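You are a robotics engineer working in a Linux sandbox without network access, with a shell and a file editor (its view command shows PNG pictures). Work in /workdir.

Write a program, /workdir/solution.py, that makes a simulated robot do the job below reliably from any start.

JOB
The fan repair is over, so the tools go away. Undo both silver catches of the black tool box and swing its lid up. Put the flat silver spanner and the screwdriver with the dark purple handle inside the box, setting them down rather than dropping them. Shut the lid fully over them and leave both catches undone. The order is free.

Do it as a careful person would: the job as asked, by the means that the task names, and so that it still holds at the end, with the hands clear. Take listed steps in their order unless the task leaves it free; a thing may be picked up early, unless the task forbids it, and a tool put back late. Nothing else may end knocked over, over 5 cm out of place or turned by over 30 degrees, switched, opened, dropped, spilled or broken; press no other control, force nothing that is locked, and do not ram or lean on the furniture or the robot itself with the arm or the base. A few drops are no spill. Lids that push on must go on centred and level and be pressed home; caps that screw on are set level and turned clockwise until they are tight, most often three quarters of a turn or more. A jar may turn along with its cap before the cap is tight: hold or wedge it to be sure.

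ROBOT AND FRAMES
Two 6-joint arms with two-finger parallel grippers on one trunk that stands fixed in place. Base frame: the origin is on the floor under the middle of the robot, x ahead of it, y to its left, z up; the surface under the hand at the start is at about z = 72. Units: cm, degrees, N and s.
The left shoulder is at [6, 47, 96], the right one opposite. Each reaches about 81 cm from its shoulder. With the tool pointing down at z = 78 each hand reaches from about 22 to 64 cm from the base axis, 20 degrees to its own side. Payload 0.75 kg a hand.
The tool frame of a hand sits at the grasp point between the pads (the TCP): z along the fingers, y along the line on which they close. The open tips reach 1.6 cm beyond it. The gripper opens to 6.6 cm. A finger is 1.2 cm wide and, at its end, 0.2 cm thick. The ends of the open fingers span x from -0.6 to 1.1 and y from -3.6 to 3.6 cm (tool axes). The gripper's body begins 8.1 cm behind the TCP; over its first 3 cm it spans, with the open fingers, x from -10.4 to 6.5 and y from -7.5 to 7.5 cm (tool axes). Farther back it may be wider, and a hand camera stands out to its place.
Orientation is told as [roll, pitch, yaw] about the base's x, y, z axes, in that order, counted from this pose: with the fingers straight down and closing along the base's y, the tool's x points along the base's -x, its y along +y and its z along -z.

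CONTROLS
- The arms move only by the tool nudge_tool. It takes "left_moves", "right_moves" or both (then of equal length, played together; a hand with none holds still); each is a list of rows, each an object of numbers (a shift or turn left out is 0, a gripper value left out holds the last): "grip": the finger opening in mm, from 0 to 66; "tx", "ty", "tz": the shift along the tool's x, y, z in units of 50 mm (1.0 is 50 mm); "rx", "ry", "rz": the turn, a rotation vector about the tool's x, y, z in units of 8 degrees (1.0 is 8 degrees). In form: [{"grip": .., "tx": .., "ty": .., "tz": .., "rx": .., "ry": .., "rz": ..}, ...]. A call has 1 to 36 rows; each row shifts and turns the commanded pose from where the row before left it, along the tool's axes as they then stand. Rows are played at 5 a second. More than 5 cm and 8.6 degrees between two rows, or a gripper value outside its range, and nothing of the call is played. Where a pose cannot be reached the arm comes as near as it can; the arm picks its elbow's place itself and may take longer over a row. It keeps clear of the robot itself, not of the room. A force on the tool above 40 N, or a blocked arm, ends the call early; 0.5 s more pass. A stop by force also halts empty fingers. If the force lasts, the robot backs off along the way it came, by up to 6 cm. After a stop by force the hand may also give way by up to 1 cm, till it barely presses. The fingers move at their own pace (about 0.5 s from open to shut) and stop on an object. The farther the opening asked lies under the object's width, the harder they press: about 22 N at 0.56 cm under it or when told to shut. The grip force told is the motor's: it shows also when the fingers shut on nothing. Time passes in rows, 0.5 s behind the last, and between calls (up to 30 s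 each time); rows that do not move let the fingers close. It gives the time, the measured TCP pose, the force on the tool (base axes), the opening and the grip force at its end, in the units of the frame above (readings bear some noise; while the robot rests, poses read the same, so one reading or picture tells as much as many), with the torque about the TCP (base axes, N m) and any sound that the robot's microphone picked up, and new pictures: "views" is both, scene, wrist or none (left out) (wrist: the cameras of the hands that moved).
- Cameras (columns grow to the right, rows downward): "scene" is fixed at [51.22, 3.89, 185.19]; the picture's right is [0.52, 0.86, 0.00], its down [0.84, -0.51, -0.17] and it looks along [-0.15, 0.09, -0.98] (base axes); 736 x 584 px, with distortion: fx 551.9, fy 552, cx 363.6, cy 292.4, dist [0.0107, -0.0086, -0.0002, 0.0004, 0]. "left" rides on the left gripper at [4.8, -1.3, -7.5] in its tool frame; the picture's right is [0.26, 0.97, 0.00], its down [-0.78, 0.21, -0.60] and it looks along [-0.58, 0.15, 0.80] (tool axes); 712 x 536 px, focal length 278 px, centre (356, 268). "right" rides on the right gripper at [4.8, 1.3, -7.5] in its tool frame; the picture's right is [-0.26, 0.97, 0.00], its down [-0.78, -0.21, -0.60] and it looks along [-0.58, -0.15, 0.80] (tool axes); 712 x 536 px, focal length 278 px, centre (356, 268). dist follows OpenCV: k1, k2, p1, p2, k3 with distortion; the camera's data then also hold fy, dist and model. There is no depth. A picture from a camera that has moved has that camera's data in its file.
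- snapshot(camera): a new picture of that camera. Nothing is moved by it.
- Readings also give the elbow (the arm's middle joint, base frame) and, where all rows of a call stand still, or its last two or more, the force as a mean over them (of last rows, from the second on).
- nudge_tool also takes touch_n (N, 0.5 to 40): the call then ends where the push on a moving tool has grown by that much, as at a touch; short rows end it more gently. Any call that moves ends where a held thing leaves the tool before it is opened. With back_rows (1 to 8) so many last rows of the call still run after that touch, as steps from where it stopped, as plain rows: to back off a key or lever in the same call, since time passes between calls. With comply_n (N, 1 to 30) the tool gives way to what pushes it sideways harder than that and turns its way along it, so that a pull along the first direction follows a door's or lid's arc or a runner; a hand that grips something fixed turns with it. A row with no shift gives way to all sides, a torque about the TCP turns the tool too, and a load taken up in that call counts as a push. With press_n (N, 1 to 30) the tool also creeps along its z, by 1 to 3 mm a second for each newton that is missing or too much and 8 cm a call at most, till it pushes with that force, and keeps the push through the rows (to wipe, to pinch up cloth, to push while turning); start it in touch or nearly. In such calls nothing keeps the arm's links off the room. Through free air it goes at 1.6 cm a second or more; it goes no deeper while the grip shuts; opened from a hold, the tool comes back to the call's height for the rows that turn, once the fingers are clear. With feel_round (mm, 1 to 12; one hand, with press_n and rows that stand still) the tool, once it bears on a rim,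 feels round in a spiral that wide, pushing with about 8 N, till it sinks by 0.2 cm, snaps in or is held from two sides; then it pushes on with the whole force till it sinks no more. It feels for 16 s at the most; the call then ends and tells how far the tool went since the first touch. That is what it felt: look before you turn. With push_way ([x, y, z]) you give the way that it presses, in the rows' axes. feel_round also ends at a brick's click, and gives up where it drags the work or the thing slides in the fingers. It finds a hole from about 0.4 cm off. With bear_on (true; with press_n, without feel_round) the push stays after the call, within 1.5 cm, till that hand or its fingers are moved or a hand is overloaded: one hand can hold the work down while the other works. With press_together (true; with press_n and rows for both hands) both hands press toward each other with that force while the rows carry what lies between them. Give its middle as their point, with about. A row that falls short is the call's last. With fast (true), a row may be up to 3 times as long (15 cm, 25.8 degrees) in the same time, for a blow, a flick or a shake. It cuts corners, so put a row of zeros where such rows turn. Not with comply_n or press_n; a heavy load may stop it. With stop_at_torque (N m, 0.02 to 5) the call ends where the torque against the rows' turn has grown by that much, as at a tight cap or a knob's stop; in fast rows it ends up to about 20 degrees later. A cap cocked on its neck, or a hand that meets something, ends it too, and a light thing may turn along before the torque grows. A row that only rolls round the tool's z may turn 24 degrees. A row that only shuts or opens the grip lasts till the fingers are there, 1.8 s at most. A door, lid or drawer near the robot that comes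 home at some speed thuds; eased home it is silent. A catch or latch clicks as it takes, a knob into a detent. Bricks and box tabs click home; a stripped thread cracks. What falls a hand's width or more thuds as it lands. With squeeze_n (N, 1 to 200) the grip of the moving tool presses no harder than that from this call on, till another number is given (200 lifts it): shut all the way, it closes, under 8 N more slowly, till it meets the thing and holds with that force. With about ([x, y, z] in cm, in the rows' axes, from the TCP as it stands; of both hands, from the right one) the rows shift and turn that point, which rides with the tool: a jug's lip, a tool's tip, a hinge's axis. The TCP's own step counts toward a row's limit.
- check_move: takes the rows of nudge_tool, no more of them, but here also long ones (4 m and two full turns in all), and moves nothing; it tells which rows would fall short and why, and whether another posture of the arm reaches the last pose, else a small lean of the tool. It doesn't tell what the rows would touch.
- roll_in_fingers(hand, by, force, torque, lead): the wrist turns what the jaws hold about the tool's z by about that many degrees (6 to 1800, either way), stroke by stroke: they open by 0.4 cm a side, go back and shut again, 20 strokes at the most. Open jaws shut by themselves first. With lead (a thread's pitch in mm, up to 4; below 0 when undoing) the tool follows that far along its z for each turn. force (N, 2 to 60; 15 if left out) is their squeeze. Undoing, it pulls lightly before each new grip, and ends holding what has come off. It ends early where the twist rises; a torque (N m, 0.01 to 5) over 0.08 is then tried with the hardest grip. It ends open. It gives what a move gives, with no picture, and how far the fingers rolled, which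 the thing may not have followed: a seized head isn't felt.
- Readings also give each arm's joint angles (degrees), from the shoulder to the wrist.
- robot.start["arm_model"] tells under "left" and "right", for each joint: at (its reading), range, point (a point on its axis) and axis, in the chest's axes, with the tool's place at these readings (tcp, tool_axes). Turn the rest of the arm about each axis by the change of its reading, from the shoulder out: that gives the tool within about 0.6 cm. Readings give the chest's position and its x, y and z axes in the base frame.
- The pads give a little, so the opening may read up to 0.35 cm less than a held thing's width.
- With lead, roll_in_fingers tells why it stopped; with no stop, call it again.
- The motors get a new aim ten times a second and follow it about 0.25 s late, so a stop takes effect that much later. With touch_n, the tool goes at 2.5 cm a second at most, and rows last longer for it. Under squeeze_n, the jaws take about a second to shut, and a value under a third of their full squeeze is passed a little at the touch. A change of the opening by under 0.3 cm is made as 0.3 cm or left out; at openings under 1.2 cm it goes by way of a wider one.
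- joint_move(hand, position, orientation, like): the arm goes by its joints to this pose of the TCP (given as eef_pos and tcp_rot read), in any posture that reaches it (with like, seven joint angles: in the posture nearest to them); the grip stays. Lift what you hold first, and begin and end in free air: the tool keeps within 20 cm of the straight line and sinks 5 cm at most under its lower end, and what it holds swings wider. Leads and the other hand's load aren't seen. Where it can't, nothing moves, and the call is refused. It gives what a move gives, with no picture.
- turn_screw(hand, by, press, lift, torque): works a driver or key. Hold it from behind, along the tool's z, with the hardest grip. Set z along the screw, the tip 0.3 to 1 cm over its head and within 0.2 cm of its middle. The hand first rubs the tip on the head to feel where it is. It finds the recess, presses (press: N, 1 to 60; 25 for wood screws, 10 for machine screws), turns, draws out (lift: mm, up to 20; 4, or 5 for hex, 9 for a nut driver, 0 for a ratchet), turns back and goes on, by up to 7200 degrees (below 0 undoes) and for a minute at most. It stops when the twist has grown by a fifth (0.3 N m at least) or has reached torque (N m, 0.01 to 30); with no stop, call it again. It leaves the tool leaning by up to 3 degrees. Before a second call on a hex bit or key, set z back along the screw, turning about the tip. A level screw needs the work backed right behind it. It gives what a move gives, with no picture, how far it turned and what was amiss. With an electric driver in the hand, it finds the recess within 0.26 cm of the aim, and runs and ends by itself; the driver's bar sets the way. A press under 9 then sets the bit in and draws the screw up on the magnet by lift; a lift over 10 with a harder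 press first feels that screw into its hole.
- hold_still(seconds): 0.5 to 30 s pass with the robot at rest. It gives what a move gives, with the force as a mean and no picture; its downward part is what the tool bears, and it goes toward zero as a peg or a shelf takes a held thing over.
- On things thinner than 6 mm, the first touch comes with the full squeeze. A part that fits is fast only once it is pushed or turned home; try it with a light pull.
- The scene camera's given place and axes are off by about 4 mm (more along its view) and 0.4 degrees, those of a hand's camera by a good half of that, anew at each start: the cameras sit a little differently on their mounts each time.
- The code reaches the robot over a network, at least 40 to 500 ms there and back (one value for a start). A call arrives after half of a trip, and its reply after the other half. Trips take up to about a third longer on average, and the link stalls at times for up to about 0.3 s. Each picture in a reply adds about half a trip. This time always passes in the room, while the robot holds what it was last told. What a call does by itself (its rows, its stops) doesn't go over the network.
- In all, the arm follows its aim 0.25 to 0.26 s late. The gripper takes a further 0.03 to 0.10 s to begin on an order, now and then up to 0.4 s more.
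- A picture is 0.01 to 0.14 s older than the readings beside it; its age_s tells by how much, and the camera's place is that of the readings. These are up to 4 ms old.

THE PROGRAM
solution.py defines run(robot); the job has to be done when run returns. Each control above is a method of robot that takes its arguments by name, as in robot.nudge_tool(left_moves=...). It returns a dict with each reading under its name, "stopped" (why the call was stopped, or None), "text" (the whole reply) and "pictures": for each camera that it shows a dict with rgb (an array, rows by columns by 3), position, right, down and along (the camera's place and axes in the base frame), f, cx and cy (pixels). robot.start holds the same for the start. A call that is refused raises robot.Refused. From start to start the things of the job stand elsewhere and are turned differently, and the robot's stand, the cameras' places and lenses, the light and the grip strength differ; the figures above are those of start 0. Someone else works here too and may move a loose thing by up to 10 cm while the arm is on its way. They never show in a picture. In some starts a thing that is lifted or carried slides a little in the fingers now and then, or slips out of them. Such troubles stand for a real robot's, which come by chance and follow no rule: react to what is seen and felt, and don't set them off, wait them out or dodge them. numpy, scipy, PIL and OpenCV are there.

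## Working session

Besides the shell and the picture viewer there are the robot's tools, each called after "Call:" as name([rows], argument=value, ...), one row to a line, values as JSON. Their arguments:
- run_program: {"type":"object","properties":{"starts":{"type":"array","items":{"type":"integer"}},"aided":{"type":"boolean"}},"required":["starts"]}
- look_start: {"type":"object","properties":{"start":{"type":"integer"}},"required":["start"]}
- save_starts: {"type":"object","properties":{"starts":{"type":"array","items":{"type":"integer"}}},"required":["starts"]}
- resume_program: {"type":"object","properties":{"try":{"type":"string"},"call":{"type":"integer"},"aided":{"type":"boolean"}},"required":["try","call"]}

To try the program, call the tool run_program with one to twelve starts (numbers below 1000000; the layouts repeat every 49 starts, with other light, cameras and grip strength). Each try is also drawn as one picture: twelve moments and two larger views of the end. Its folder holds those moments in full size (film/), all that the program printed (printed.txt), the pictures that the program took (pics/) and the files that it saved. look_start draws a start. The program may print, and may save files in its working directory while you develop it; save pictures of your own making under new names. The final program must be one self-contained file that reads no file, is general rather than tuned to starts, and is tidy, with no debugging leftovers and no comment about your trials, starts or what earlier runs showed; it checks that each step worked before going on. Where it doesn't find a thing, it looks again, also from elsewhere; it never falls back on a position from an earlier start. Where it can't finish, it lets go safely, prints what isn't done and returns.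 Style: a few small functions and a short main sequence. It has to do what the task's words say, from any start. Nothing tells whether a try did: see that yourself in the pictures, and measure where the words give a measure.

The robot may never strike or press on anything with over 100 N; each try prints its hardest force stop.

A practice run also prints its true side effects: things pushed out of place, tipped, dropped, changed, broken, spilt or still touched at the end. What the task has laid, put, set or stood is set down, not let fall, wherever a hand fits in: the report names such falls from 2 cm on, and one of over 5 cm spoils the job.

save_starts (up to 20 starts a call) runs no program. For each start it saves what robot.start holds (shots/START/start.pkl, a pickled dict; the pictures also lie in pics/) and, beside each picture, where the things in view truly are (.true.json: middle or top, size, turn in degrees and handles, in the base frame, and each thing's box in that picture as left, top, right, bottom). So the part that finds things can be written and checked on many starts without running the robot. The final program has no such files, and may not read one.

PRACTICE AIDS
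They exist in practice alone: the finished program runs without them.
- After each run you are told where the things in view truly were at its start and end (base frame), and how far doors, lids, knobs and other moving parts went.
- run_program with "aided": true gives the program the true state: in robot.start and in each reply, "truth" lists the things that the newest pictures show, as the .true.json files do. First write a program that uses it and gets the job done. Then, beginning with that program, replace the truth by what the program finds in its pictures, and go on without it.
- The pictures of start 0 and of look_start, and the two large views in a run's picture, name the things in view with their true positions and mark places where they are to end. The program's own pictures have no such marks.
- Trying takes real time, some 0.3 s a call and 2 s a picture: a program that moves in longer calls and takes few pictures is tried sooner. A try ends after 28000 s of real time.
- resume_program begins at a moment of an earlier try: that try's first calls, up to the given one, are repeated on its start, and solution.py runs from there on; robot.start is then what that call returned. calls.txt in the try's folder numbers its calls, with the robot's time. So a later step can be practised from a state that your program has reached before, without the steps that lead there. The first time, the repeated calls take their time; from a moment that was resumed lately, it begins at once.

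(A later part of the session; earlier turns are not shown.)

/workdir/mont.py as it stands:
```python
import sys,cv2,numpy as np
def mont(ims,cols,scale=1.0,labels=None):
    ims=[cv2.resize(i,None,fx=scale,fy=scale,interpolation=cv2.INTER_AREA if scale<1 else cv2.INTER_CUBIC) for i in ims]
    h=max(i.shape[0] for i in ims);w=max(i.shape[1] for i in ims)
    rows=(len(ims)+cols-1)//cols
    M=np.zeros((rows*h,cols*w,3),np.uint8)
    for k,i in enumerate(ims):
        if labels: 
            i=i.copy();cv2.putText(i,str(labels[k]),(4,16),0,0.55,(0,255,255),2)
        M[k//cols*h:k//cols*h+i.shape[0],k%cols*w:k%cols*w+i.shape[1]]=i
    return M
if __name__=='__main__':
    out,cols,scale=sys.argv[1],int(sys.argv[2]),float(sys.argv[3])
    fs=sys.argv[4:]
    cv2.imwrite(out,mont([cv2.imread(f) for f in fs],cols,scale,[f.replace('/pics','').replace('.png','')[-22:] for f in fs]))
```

View /workdir/v/a.png

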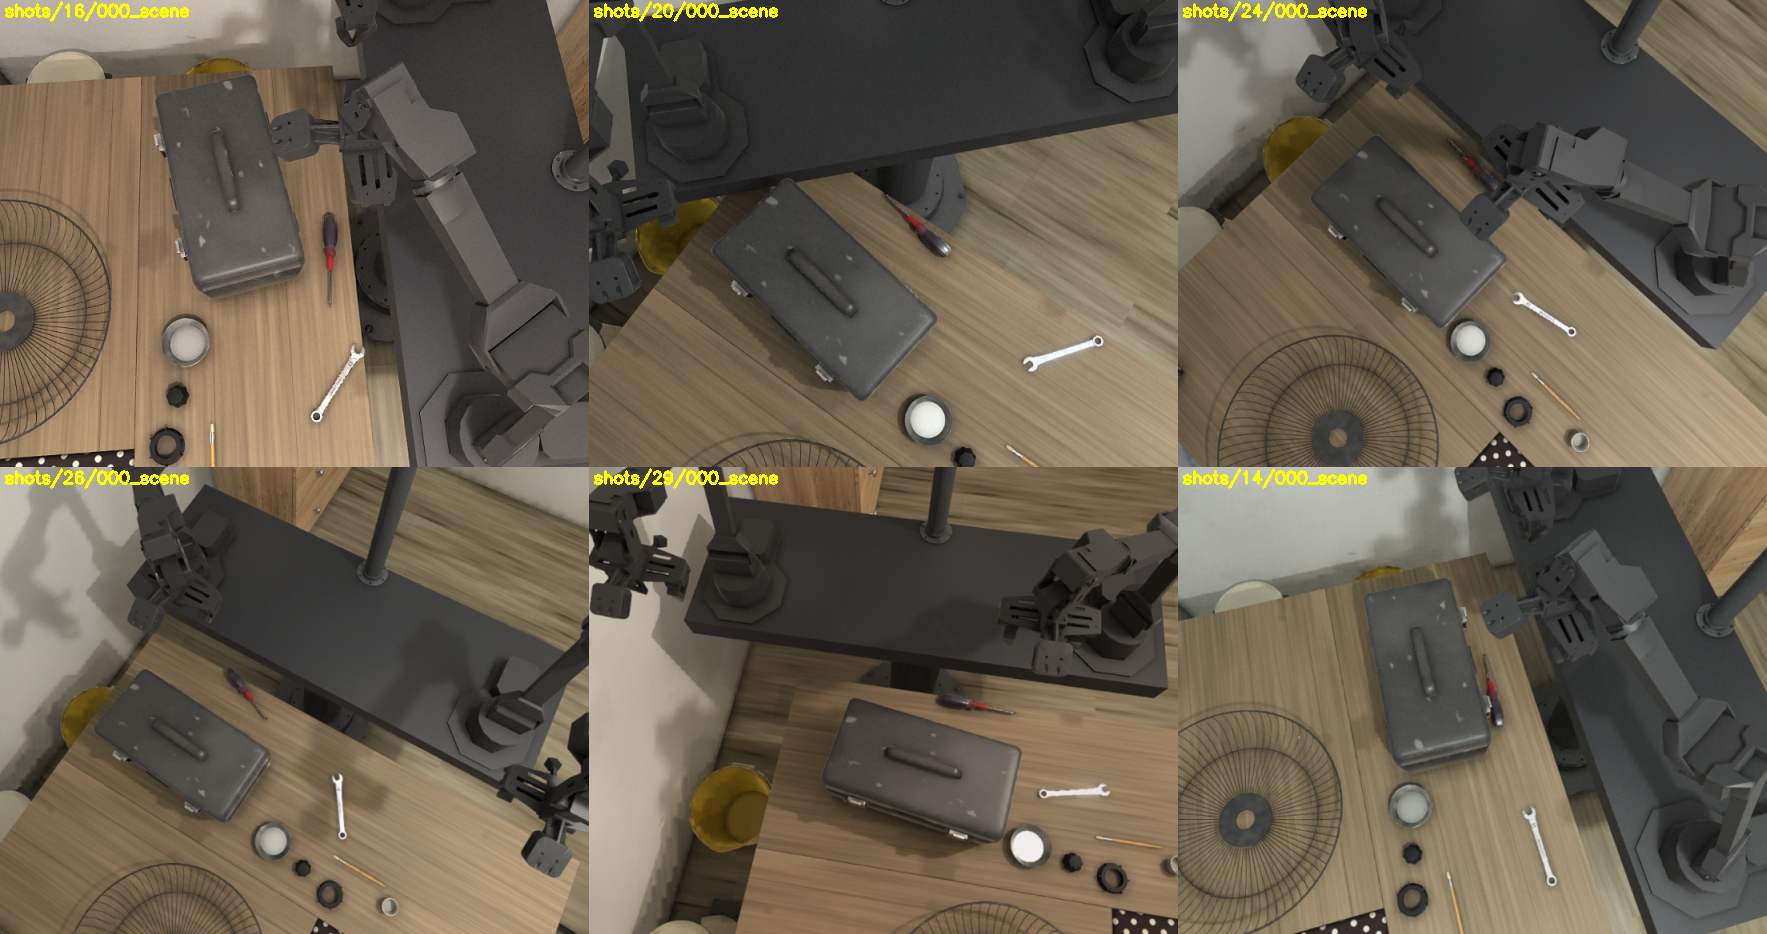

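View /workdir/v/b.png

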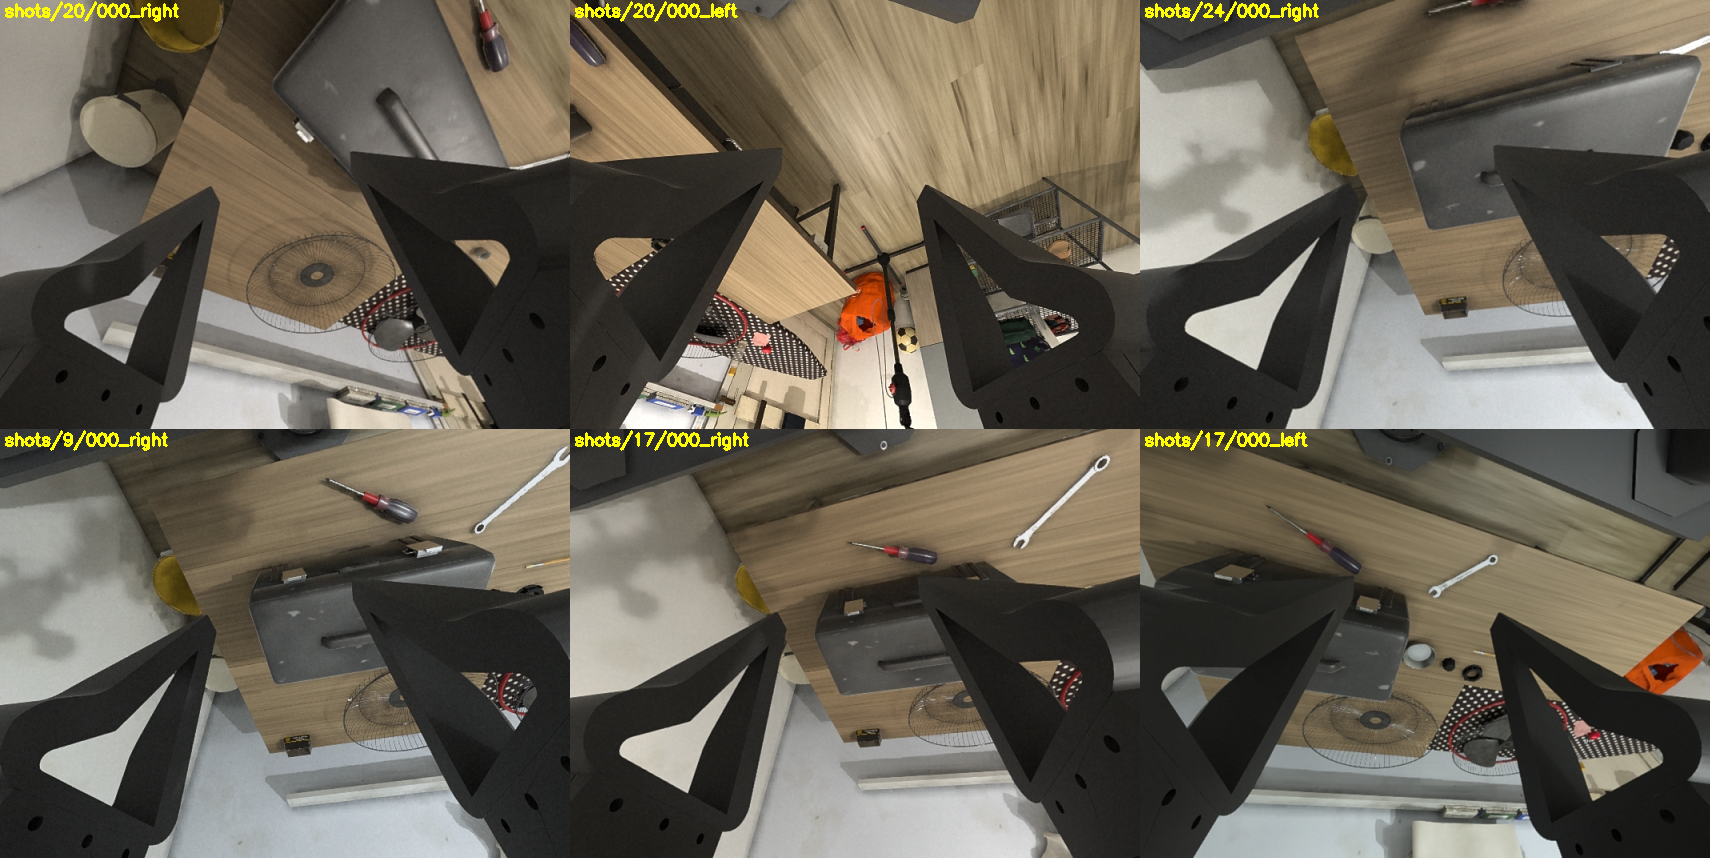

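```bash
cd /workdir; mkdir -p dev; cat > dev/lib0.py <<'E'
import numpy as np, cv2, pickle, time
from scipy.spatial.transform import Rotation as Rot
np.set_printoptions(precision=2, suppress=True, linewidth=160)
R0=np.diag([-1.,1,-1])
def rpy2R(r): return Rot.from_euler('xyz',r,degrees=True).as_matrix()@R0
def R2rpy(R): return Rot.from_matrix(R@R0).as_euler('xyz',degrees=True)
def unit(v): v=np.asarray(v,float); return v/np.linalg.norm(v)
def frame(z,y):
    z=unit(z); y=np.asarray(y,float); y=unit(y-z*(y@z)); return np.column_stack([np.cross(y,z),y,z])
def pose(r,h): return np.array(r[h+'_eef_pos'],float), rpy2R(r[h+'_tcp_rot'])
def rows_to(p,R,p1,R1,step=4.0,turn=8.0,n=None):
    rv=Rot.from_matrix(R.T@R1).as_rotvec()
    if n is None: n=max(1,int(np.ceil(max(np.linalg.norm(p1-p)/step,np.degrees(np.linalg.norm(rv))/turn))))
    out=[];d=(p1-p)/n
    for i in range(n):
        Ri=R@Rot.from_rotvec(rv*i/n).as_matrix()
        t=Ri.T@d/5; w=np.degrees(rv/n)/8
        out.append(dict(tx=float(t[0]),ty=float(t[1]),tz=float(t[2]),rx=float(w[0]),ry=float(w[1]),rz=float(w[2])))
    return out
def truth(r):
    t=r.get('truth')
    if isinstance(t,dict): t=t['things']
    return {x['name']:x for x in t}
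E
cat > dev/e1.py <<'E'
def run(robot):
    r=robot.start
    print(type(r['truth']), r['truth'])
    print([a for a in dir(robot) if not a.startswith('_')])
    h='right'
    def go(p1,R1,**k):
        nonlocal r
        p,R=pose(r,h)
        r=robot.nudge_tool(**{h+'_moves':rows_to(p,R,np.array(p1,float),R1)},**k)
        p,R=pose(r,h)
        print('want',p1,R2rpy(R1),'got',p,R2rpy(R),'F',r[h+'_force'],r['stopped'],r['t'])
    p,R=pose(r,h)
    for i in range(3):
        r=robot.nudge_tool(right_moves=[{}]); print(pose(r,h)[0],r['t'])
    print(r['text']); print(r.keys())
    go([33,-21.2,100],R0,views='both')
    for i in range(3):
        r=robot.nudge_tool(right_moves=[{}]); print(pose(r,h)[0],r['t'])
    go([32,-21.2,91],R0,views='wrist')
    go([30,-21.2,86],R0,views='wrist')
    go([30,-10,86],R0,views='wrist')
    go([30,-10,96],R0)
    go([34,-24,94],rpy2R([0,0,90]),views='wrist')
    go([34,-17,92],rpy2R([0,0,90]),views='wrist')
    go([30,-26,86],rpy2R([0,0,90]),views='both')
    go([30,-26,100],rpy2R([0,0,90]))
    go([45,-20,97],rpy2R([0,0,90]),views='wrist')
    print(r['text']); print(r['truth'])
E
cat dev/lib0.py dev/e1.py > solution.py
```

```text
(no output)
```

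Call:
run_program(starts=[0], aided=true)

```text
start 0: the program ran to its end; ended at 23 s after 16 calls; force stops 1, the hardest at 52 N; side effects: none; picture: runs/004_start0/film.png
truly, at the start (base frame, cm): left tool box catch middle [34.6, 1.2, 84.3], turned to 0.0 degrees (shut 0.0, open 100.0); right tool box catch middle [34.6, -21.2, 84.3], turned to 0.0 degrees (shut 0.0, open 100.0); tool box lid middle [45.8, -10.0, 88.7], turned to -0.0 degrees (shut 0.0, open 105.0); spanner middle [35.7, 32.0, 72.4], turned -126.0 degrees; tool box middle [45.9, -10.0, 78.1], turned -90.0 degrees; cross-head screwdriver middle [27.9, -8.3, 73.5], turned -88.0 degrees
truly, at the end (base frame, cm): left tool box catch middle [33.7, -0.8, 84.3], turned to 0.0 degrees (shut 0.0, open 100.0); right tool box catch middle [34.3, -23.2, 84.3], turned to 0.0 degrees (shut 0.0, open 100.0); tool box lid middle [45.2, -11.7, 88.7], turned to -0.0 degrees (shut 0.0, open 105.0); spanner middle [35.7, 32.0, 72.4], turned -126.0 degrees; tool box middle [45.3, -11.7, 78.1], turned -88.0 degrees; cross-head screwdriver middle [27.9, -8.3, 73.5], turned -88.0 degrees
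truly, parts that move: left tool box catch turns from 0 (shut) to 100 (open) degrees: 0 at the start, 0 to 0 on the way, 0 at the end; right tool box catch turns from 0 (shut) to 100 (open) degrees: 0 at the start, 0 to 0 on the way, 0 at the end; tool box lid turns from 0 (shut) to 105 (open) degrees: -0 at the start, -0 to -0 on the way, -0 at the end
.] got [ 34.22 -23.59  94.62] [-0.3 -1.4 89.9] F [12.4, 11.4, 1.5] None 16.4
want [34, -17, 92] [ 0.  0. 90.] got [ 33.78 -17.45  92.93] [-0.8 -0.6 90.1] F [-10.4, -10.9, -3.2] None 17.7
want [30, -26, 86] [ 0.  0. 90.] got [ 32.53 -20.83  91.14] [-5.4 -4.7 93.7] F [-8.9, -8.6, -1.8] stopped in row 3 (right hand): the force on the tool passed its limit at 52 N (the readings are from after the stop); the commanded pose is now the measured one 19.2
want [30, -26, 100] [ 0.  0. 90.] got [ 29.94 -25.62  99.04] [ 1.2  1.1 90.1] F [-0.9, -0.4, -8.9] None 20.8
want [45, -20, 97] [ 0.  0. 90.] got [ 44.78 -20.04  98.34] [-1.  -0.9 89.8] F [-16.1, -10.8, -5.5] None 22.5
t: 22.5
left_eef_pos: [30.04, 47.0, 115.81]
left_tcp_rot: [0.2, 0.3, 0.1]
left_force: [0.1, 0.0, 0.4]
left_torque: [-0.06, 0.0, -0.02]
left_finger_gap: 6.61
left_grip_force: 0.3
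left_joint angles: [0.1, -19.3, 0.0, 90.8, -0.2, 108.8, 0.2]
left_elbow: [1.69, 47.01, 126.31]
right_eef_pos: [44.78, -20.04, 98.34]
right_tcp_rot: [-1.0, -0.9, 89.8]
right_force: [-16.1, -10.8, -5.5]
right_torque: [0.07, -0.33, -0.01]
right_finger_gap: 6.61
right_grip_force: 0.0
right_joint angles: [34.7, 22.4, 0.0, 73.6, 0.1, 82.7, -55.1]
right_elbow: [19.9, -37.29, 121.5]
right joints allow a turn about the tool's z of: [230.0, -120.0]
chest position: [0.01, 0.02, 95.99]
chest axes: [[1.0, 0.0, 0.0], [0.0, 1.0, 0.0], [0.0, 0.0, 1.0]]
stops so far: 1, the hardest at 52 N
[{'name': 'left tool box catch', 'centre': [33.7, -0.8, 84.3], 'handles': [[33.3, -0.8, 86.6]], 'moves': 'turns', 'axis': [0.03, -1.0, 0.0], 'pivot': [34.3, -0.8, 82.3], 'now': 0.0, 'shut_open': [0.0, 100.0]}, {'name': 'right tool box catch', 'centre': [34.3, -23.2, 84.3], 'handles': [[34.0, -23.2, 86.6]], 'moves': 'turns', 'axis': [0.03, -1.0, 0.0], 'pivot': [34.9, -23.2, 82.3], 'now': 0.0, 'shut_open': [0.0, 100.0]}, {'name': 'tool box lid', 'centre': [45.2, -11.7, 88.7], 'handles': [[34.7, -12.0, 85.0]], 'moves': 'turns', 'axis': [-0.03, 1.0, 0.0], 'pivot': [56.0, -11.3, 84.4], 'now': -0.0, 'shut_open': [0.0, 105.0]}, {'name': 'spanner', 'centre': [35.7, 32.0, 72.4], 'size': [17.4, 3.0, 0.9], 'yaw': -126.0, 'tilt': 1, 'foot_top_z': [71.8, 72.9], 'handles': [[35.6, 32.0, 72.4]]}, {'name': 'tool box', 'centre': [45.3, -11.7, 78.1], 'size': [40.0, 21.0, 12.3], 'yaw': -88.0, 'tilt': 0, 'foot_top_z': [72.0, 84.3]}, {'name': 'cross-head screwdriver', 'centre': [27.9, -8.3, 73.5], 'size': [19.2, 2.6, 3.0], 'yaw': -88.0, 'tilt': 0, 'foot_top_z': [72.0, 75.0]}]
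```

```bash
cd /workdir; ls -R runs/004_start0 | head -70; cut -c1-300 runs/004_start0/printed.txt | head -70; cat runs/004_start0/calls.txt | cut -c1-200
```

```text
runs/004_start0:
calls.txt
film
film.png
pics
printed.txt
solution.py

runs/004_start0/film:
00_0s.png
01_0s.png
02_5s.png
03_5s.png
04_10s.png
05_10s.png
06_16s.png
07_16s.png
08_19s.png
09_19s.png
10_23s.png
11_23s.png

runs/004_start0/pics:
000_left.json
000_left.png
000_right.json
000_right.png
000_scene.json
000_scene.png
004_right.json
004_right.png
004_scene.json
004_scene.png
008_right.json
008_right.png
009_right.json
009_right.png
011_right.json
011_right.png
013_right.json
013_right.png
015_right.json
015_right.png
016_right.json
016_right.png
016_scene.json
016_scene.png
018_right.json
018_right.png
<class 'list'> [{'name': 'left tool box catch', 'centre': [34.6, 1.2, 84.3], 'handles': [[34.3, 1.2, 86.6]], 'moves': 'turns', 'axis': [0.0, -1.0, 0.0], 'pivot': [35.2, 1.2, 82.3], 'now': 0.0, 'shut_open': [0.0, 100.0]}, {'name': 'right tool box catch', 'centre': [34.6, -21.2, 84.3], 'handles': [[34
['Refused', 'start']
[ 25.33 -14.15 115.69] 0.9
[ 25.33 -14.15 115.7 ] 1.8
[ 25.33 -14.15 115.71] 2.8
t: 2.8
left_eef_pos: [30.05, 46.99, 115.82]
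left_tcp_rot: [0.1, 0.3, 0.1]
left_force: [0.6, -0.3, 0.4]
left_mean force: [0.79, 0.28, 0.81]
left_torque: [-0.09, -0.01, -0.04]
left_finger_gap: 6.61
left_grip_force: 0.1
left_joint angles: [0.1, -19.3, 0.0, 90.8, -0.1, 108.8, 0.2]
left_elbow: [1.69, 47.01, 126.31]
right_eef_pos: [25.33, -14.15, 115.71]
right_tcp_rot: [-0.6, 0.3, 0.1]
right_force: [-2.9, -4.5, -4.1]
right_mean force: [-2.85, -4.02, -5.35]
right_torque: [0.26, -0.15, 0.0]
right_finger_gap: 6.61
right_grip_force: 0.0
right_joint angles: [59.5, 8.7, 0.0, 60.0, 0.0, 112.0, 59.4]
right_elbow: [11.3, -38.01, 124.8]
right joints allow a turn about the tool's z of: [110.0, -230.0]
chest position: [0.01, 0.02, 95.99]
chest axes: [[1.0, 0.0, 0.0], [0.0, 1.0, 0.0], [0.0, 0.0, 1.0]]
dict_keys(['stopped', 'text', 't', 'left_eef_pos', 'left_tcp_rot', 'left_force', 'left_mean force', 'left_torque', 'left_finger_gap', 'left_grip_force', 'left_joint angles', 'left_elbow', 'right_eef_pos', 'right_tcp_rot', 'right_force', 'right_mean force', 'right_torque', 'right_finger_gap', 'right_
want [33, -21.2, 100] [0. 0. 0.] got [ 33.11 -21.04 100.12] [ 0.   0.3 -0.1] F [5.1, 7.8, 4.9] None 4.6
[ 33.13 -21.06 100.04] 5.8
[ 33.12 -21.08 100.02] 6.8
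[ 33.12 -21.09 100.  ] 7.7
want [32, -21.2, 91] [0. 0. 0.] got [ 32.08 -21.27  91.71] [ 0.8 -0.6 -0.1] F [1.8, 1.2, 6.6] None 9.1
want [30, -21.2, 86] [0. 0. 0.] got [ 30.08 -21.06  85.97] [ 0.1 -0.1  0. ] F [2.4, 1.3, 5.7] None 10.3
want [30, -10, 86] [0. 0. 0.] got [ 29.6  -10.5   85.35] [-0.6  0.4  0.2] F [-8.1, -13.8, -0.5] None 11.7
want [30, -10, 96] [0. 0. 0.] got [30.   -9.89 94.25] [-2.   1.  -0.3] F [0.3, -0.8, -9.3] None 13.3
want [34, -24, 94] [ 0.  0. 90.] got [ 34.22 -23.59  94.62] [-0.3 -1.4 89.9] F [12.4, 11.4, 1.5] None 16.4
want [34, -17, 92] [ 0.  0. 90.] got [ 33.78 -17.45  92.93] [-0.8 -0.6 90.1] F [-10.4, -10.9, -3.2] None 17.7
want [30, -26, 86] [ 0.  0. 90.] got [ 32.53 -20.83  91.14] [-5.4 -4.7 93.7] F [-8.9, -8.6, -1.8] stopped in row 3 (right hand): the force on the tool passed its limit at 52 N (the readings are from after the stop); the commanded pose is now the measured one 19.2
want [30, -26, 100] [ 0.  0. 90.] got [ 29.94 -25.62  99.04] [ 1.2  1.1 90.1] F [-0.9, -0.4, -8.9] None 20.8
want [45, -20, 97] [ 0.  0. 90.] got [ 44.78 -20.04  98.34] [-1.  -0.9 89.8] F [-16.1, -10.8, -5.5] None 22.5
t: 22.5
left_eef_pos: [30.04, 47.0, 115.81]
left_tcp_rot: [0.2, 0.3, 0.1]
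left_force: [0.1, 0.0, 0.4]
left_torque: [-0.06, 0.0, -0.02]
left_finger_gap: 6.61
left_grip_force: 0.3
left_joint angles: [0.1, -19.3, 0.0, 90.8, -0.2, 108.8, 0.2]
left_elbow: [1.69, 47.01, 126.31]
right_eef_pos: [44.78, -20.04, 98.34]
right_tcp_rot: [-1.0, -0.9, 89.8]
right_force: [-16.1, -10.8, -5.5]
right_torque: [0.07, -0.33, -0.01]
right_finger_gap: 6.61
right_grip_force: 0.0
right_joint angles: [34.7, 22.4, 0.0, 73.6, 0.1, 82.7, -55.1]
right_elbow: [19.9, -37.29, 121.5]
right joints allow a turn about the tool's z of: [230.0, -120.0]
chest position: [0.01, 0.02, 95.99]
chest axes: [[1.0, 0.0, 0.0], [0.0, 1.0, 0.0], [0.0, 0.0, 1.0]]
stops so far: 1, the hardest at 52 N
[{'name': 'left tool box catch', 'centre': [33.7, -0.8, 84.3], 'handles': [[33.3, -0.8, 86.6]], 'moves': 'turns', 'axis': [0.03, -1.0, 0.0], 'pivot': [34.3, -0.8, 82.3], 'now': 0.0, 'shut_open': [0.0, 100.0]}, {'name': 'right tool box catch', 'centre': [34.3, -23.2, 84.3], 'handles': [[34.0, -23.2, 
1 0.9 s nudge_tool
2 1.8 s nudge_tool
3 2.8 s nudge_tool
4 4.6 s nudge_tool
5 5.8 s nudge_tool
6 6.8 s nudge_tool
7 7.7 s nudge_tool
8 9.1 s nudge_tool
9 10.3 s nudge_tool
10 11.7 s nudge_tool
11 13.3 s nudge_tool
12 16.4 s nudge_tool
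13 17.7 s nudge_tool
14 19.2 s nudge_tool
15 20.8 s nudge_tool
16 22.5 s nudge_tool
```

View /workdir/runs/004_start0/film.png

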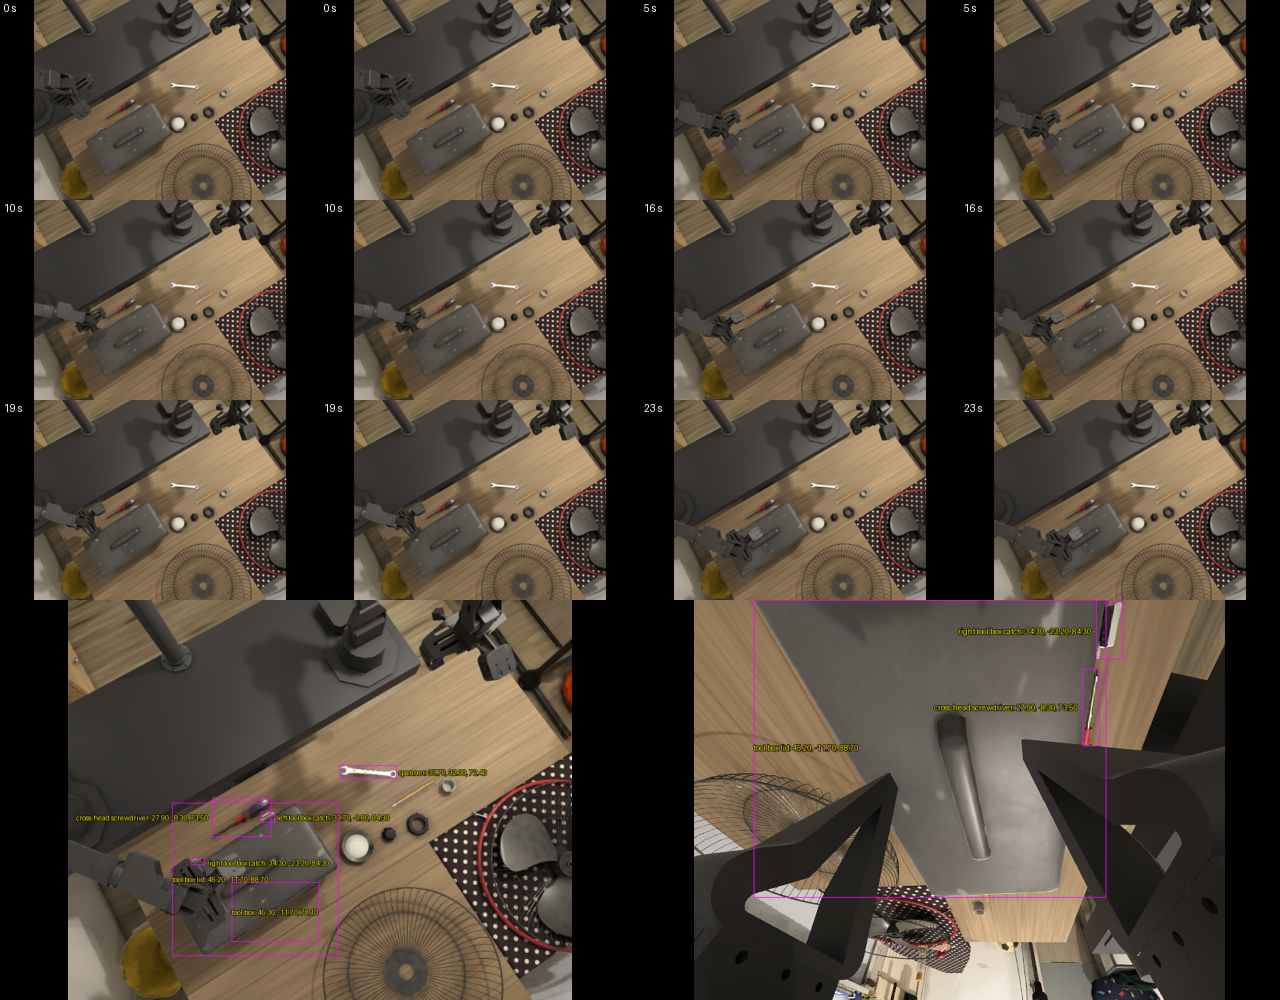

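```bash
cd /workdir; P=runs/004_start0/pics; python3 mont.py v/a.png 3 0.9 $P/004_right.png $P/008_right.png $P/009_right.png $P/011_right.png $P/013_right.png $P/015_right.png
```

```text
(no output)
```

View /workdir/v/a.png

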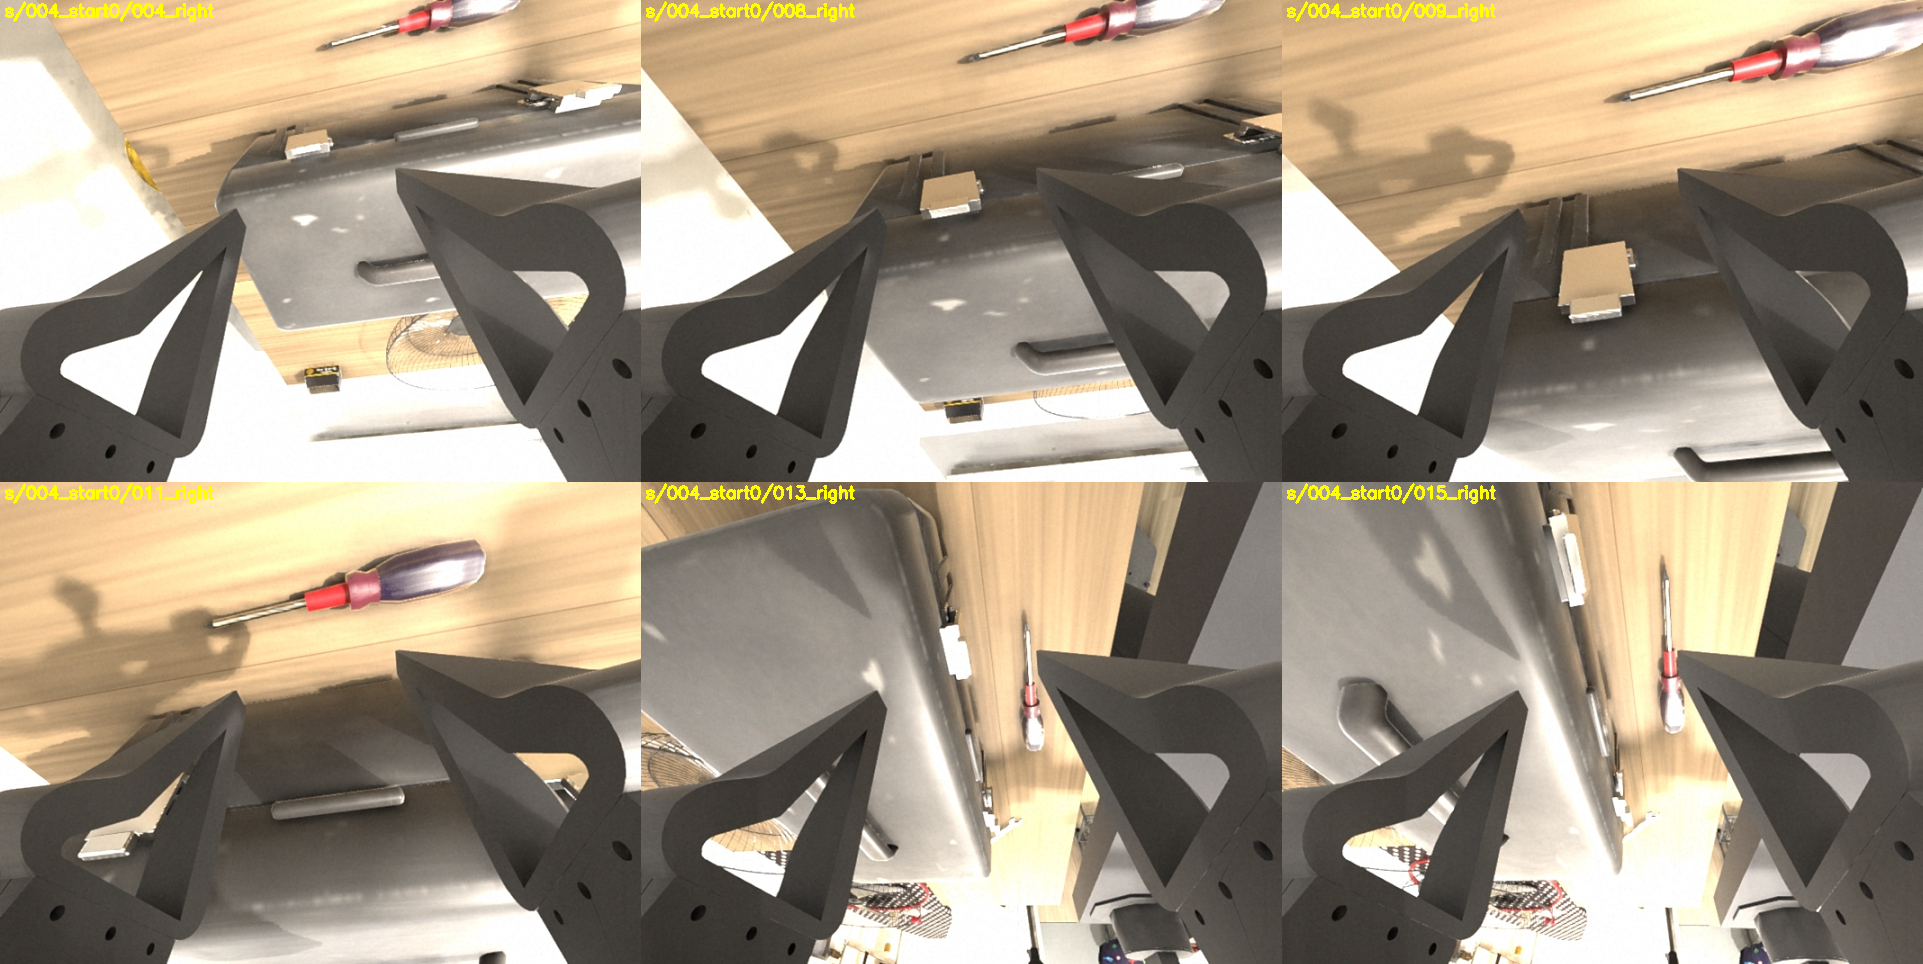

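```bash
cd /workdir; cat > dev/kin.py <<'E'
import sys; sys.path.insert(0,'/workdir/dev')
from lib0 import *
def fk_model(m,q):
    R=np.eye(3);t=np.zeros(3)
    pts=[]
    for i in range(7):
        a=np.array(m['axis'][i]);p=np.array(m['point'][i])
        pts.append(R@p+t)
        if np.linalg.norm(a)<.5: continue
        Q=Rot.from_rotvec(unit(a)*np.radians(q[i]-m['at'][i])).as_matrix()
        t=R@(p-Q@p)+t; R=R@Q
    return R@np.array(m['tcp'])+t+[0,0,96], R@np.array(m['tool_axes']).T, np.array(pts)+[0,0,96]
if __name__=='__main__':
  for s in [0,1,12]:
    d=pickle.load(open(f'shots/{s}/start.pkl','rb'))
    for h in ['left','right']:
        m=d['arm_model'][h]
        for q in ([0,0,0,0,0,0,0],[0,0,0,90,0,0,0],[10,0,0,90,20,30,40]):
            p,R,pts=fk_model(m,q)
            print(h,q,p,R.T.ravel(),pts[3],pts[5])
E
python3 dev/kin.py
python3 - <<'E'
import cv2
im=cv2.imread('/workdir/runs/004_start0/pics/009_right.png')
im=cv2.resize(im,None,fx=2,fy=2,interpolation=cv2.INTER_CUBIC)
cv2.imwrite('/workdir/v/a.png',im)
E
```

```text
left [0, 0, 0, 0, 0, 0, 0] [ 11.95  47.   175.97] [ 1. -0.  0.  0.  1. -0. -0.  0.  1.] [ 11.95  47.   126.  ] [ 11.95  47.   156.  ]
left [0, 0, 0, 90, 0, 0, 0] [ 61.93  47.   126.  ] [ 0. -0. -1.  0.  1. -0.  1. -0.  0.] [ 11.95  47.   126.  ] [ 41.96  47.   125.99]
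left [10, 0, 0, 90, 20, 30, 40] [ 57.85  34.39 116.61] [-0.52 -0.75 -0.4  -0.22  0.58 -0.79  0.82 -0.32 -0.47] [ 11.86  45.97 126.  ] [ 41.41  40.75 125.99]
right [0, 0, 0, 0, 0, 0, 0] [ 11.96 -47.   175.97] [ 1.  0.  0. -0.  1. -0. -0.  0.  1.] [ 11.96 -47.   126.  ] [ 11.96 -47.   156.  ]
right [0, 0, 0, 90, 0, 0, 0] [ 61.93 -47.01 126.  ] [ 0.  0. -1.  0.  1.  0.  1. -0.  0.] [ 11.96 -47.   126.  ] [ 41.96 -47.   126.  ]
right [10, 0, 0, 90, 20, 30, 40] [ 57.86 -34.4  116.61] [-0.52  0.75 -0.4   0.22  0.58  0.79  0.82  0.32 -0.47] [ 11.87 -45.97 126.  ] [ 41.41 -40.75 126.  ]
left [0, 0, 0, 0, 0, 0, 0] [ 11.94  47.   175.99] [ 1. -0.  0.  0.  1. -0. -0.  0.  1.] [ 11.95  47.   126.  ] [ 11.95  47.   156.01]
left [0, 0, 0, 90, 0, 0, 0] [ 61.94  47.   126.01] [ 0. -0. -1. -0.  1. -0.  1.  0.  0.] [ 11.95  47.   126.  ] [ 41.96  47.   126.  ]
left [10, 0, 0, 90, 20, 30, 40] [ 57.86  34.4  116.61] [-0.52 -0.75 -0.4  -0.23  0.58 -0.79  0.82 -0.32 -0.47] [ 11.86  45.96 126.  ] [ 41.41  40.76 126.  ]
right [0, 0, 0, 0, 0, 0, 0] [ 11.96 -47.   175.97] [ 1.  0.  0. -0.  1. -0. -0.  0.  1.] [ 11.95 -47.   126.  ] [ 11.97 -47.   156.  ]
right [0, 0, 0, 90, 0, 0, 0] [ 61.92 -47.   126.  ] [ 0.  0. -1. -0.  1.  0.  1.  0.  0.] [ 11.95 -47.   126.  ] [ 41.95 -47.   125.99]
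right [10, 0, 0, 90, 20, 30, 40] [ 57.85 -34.4  116.61] [-0.52  0.75 -0.4   0.23  0.58  0.79  0.82  0.32 -0.47] [ 11.86 -45.96 126.  ] [ 41.4  -40.76 125.99]
left [0, 0, 0, 0, 0, 0, 0] [ 11.94  47.   175.98] [ 1. -0.  0.  0.  1. -0. -0.  0.  1.] [ 11.96  47.   126.  ] [ 11.95  47.   156.  ]
left [0, 0, 0, 90, 0, 0, 0] [ 61.94  47.   126.02] [ 0. -0. -1.  0.  1. -0.  1. -0.  0.] [ 11.96  47.   126.  ] [ 41.96  47.   126.01]
left [10, 0, 0, 90, 20, 30, 40] [ 57.86  34.4  116.63] [-0.52 -0.75 -0.4  -0.22  0.58 -0.79  0.82 -0.32 -0.47] [ 11.87  45.97 126.  ] [ 41.41  40.76 126.01]
right [0, 0, 0, 0, 0, 0, 0] [ 11.94 -47.   175.98] [ 1.  0.  0. -0.  1. -0. -0.  0.  1.] [ 11.95 -47.   126.  ] [ 11.95 -47.01 156.  ]
right [0, 0, 0, 90, 0, 0, 0] [ 61.93 -47.   126.01] [ 0.  0. -1. -0.  1.  0.  1.  0.  0.] [ 11.95 -47.   126.  ] [ 41.95 -47.01 126.  ]
right [10, 0, 0, 90, 20, 30, 40] [ 57.86 -34.39 116.62] [-0.52  0.75 -0.4   0.22  0.58  0.79  0.82  0.32 -0.47] [ 11.86 -45.97 126.  ] [ 41.41 -40.76 126.  ]
```

View /workdir/v/a.png

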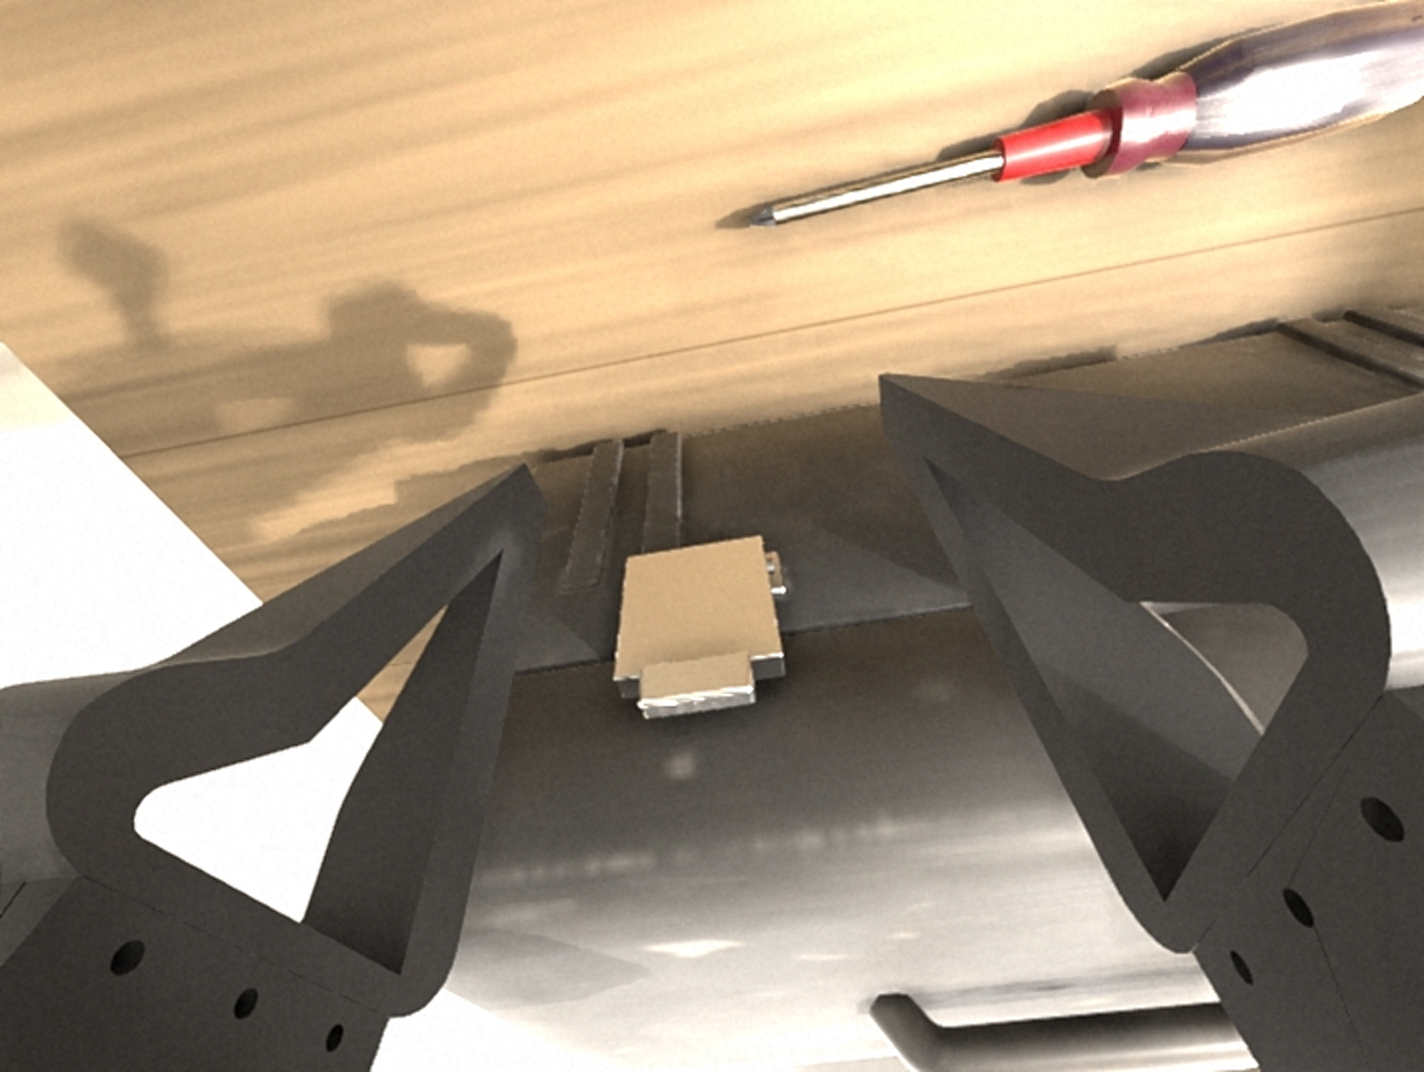

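```bash
cd /workdir; cat >> dev/lib0.py <<'E'
SIDE={'left':-1,'right':1}
def Rz(a): a=np.radians(a); c,s=np.cos(a),np.sin(a); return np.array([[c,-s,0],[s,c,0],[0,0,1.]])
def Ry(a): a=np.radians(a); c,s=np.cos(a),np.sin(a); return np.array([[c,0,s],[0,1.,0],[-s,0,c]])
def Rx(a): a=np.radians(a); c,s=np.cos(a),np.sin(a); return np.array([[1.,0,0],[0,c,-s],[0,s,c]])
def ik(h,p,R,flip=False):
    s=SIDE[h]; w=np.asarray(p)-19.97*R[:,2]-np.array([6,-47*s,96])
    a=np.degrees(np.arctan2(w[1],w[0])); d=np.linalg.norm(w); L1=np.hypot(30,5.95);L2=30; off=np.degrees(np.arctan2(5.95,30))
    c=(d*d-L1*L1-L2*L2)/(2*L1*L2)
    if abs(c)>1: return None
    e=np.degrees(np.arccos(c)); q4=e+off
    q2=np.degrees(np.arctan2(np.hypot(w[0],w[1]),w[2])-np.arctan2(L2*np.sin(np.radians(e)),L1+L2*c))-off
    M=(Rz(a)@Ry(q2+q4)).T@R
    q6=np.degrees(np.arccos(np.clip(M[2,2],-1,1))); q5=np.degrees(np.arctan2(M[1,2],M[0,2])); q7=np.degrees(np.arctan2(M[2,1],-M[2,0]))
    if flip: q6=-q6; q5=(q5+360)%360-180; q7=(q7+360)%360-180
    return np.array([s*a,q2,0,q4,s*q5,q6,s*q7])
class Bot:
    def __init__(s,robot): s.robot=robot; s.r=robot.start
    def go(s,h,p1,R1,grip=None,step=4.0,**k):
        p,R=pose(s.r,h)
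        rows=rows_to(p,R,np.array(p1,float),R1,step=step)
        if grip is not None: rows[0]['grip']=grip
        s.r=r=s.robot.nudge_tool(**{h+'_moves':rows},**k)
        p,R2=pose(r,h)
        print(h,'want',np.array(p1,float),'err',p-p1,np.degrees(Rot.from_matrix(R2@R1.T).as_rotvec()),'F',r[h+'_force'],'gap',r[h+'_finger_gap'],r['stopped'],r['t'],r[h+'_joint angles'])
        return r
E
cat > dev/e2.py <<'E'
def run(robot):
    b=Bot(robot)
    b.go('right',[30,-47,115],R0)
    b.go('left',[36,30,105],R0,grip=0)
    Rh=frame([0,-1,-.3],[1,0,0])
    if Rh[2,0]<0: Rh=frame([0,-1,-.3],[-1,0,0])
    print(Rh, ik('left',[38,19,84],Rh))
    b.go('left',[38,25,100],Rh)
    b.go('left',[38,19,85],Rh,views='both')
    b.go('left',[37,12,83],Rh,views='wrist')
    b.go('left',[37,20,90],Rh,views='wrist')
    b.go('left',[50,20,92],Rh,views='wrist')
    b.go('left',[61,20,88],Rh,views='wrist')
    b.go('left',[50,20,105],Rh,grip=66)
    b.go('left',[40,0,105],Rh)
    b.go('right',[42,-12,103],R0,views='wrist')
    r=robot.snapshot(camera='left')
    b.go('right',[42,-12,103],rpy2R([0,0,90]),views='wrist')
    r=robot.snapshot(camera='left')
    b.go('right',[42,-12,103],rpy2R([0,0,90]),grip=0,views='wrist')
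    r=robot.snapshot(camera='left')
    print(r.keys())
E
cat dev/lib0.py dev/e2.py > solution.py; python3 - <<'E'
import sys; sys.path.insert(0,'dev')
from lib0 import *
d=pickle.load(open('shots/4/start.pkl','rb'))
for h in SIDE: print(ik(h,*pose(d,h)), d[h+'_joint angles'])
Rh=frame([0,-1,-.3],[1,0,0]);print(Rh)
for p in [[38,25,100],[38,19,85],[37,12,83],[61,20,88],[40,0,105]]: print(ik('left',p,Rh))
E
```

```text
[ 60.5   26.46   0.    32.61   0.12 121.57  60.46] [60.5, 26.6, 0.0, 32.4, 0.2, 121.7, 60.5]
[ 59.57  10.17   0.    57.9    0.12 112.34  59.61] [59.6, 10.3, 0.0, 57.7, 0.1, 112.5, 59.6]
[[ 0.    1.    0.  ]
 [ 0.29  0.   -0.96]
 [-0.96  0.   -0.29]]
[   5.13    6.4     0.    123.92   80.26   75.45 -128.32]
[  15.5    32.32    0.    123.81   97.27   68.51 -155.22]
[  27.11   37.28    0.    119.31  108.57   64.08 -156.84]
[   8.15   57.96    0.     58.     78.15   75.65 -113.27]
[  39.34   20.65    0.     91.34   86.99   47.88 -104.83]
```

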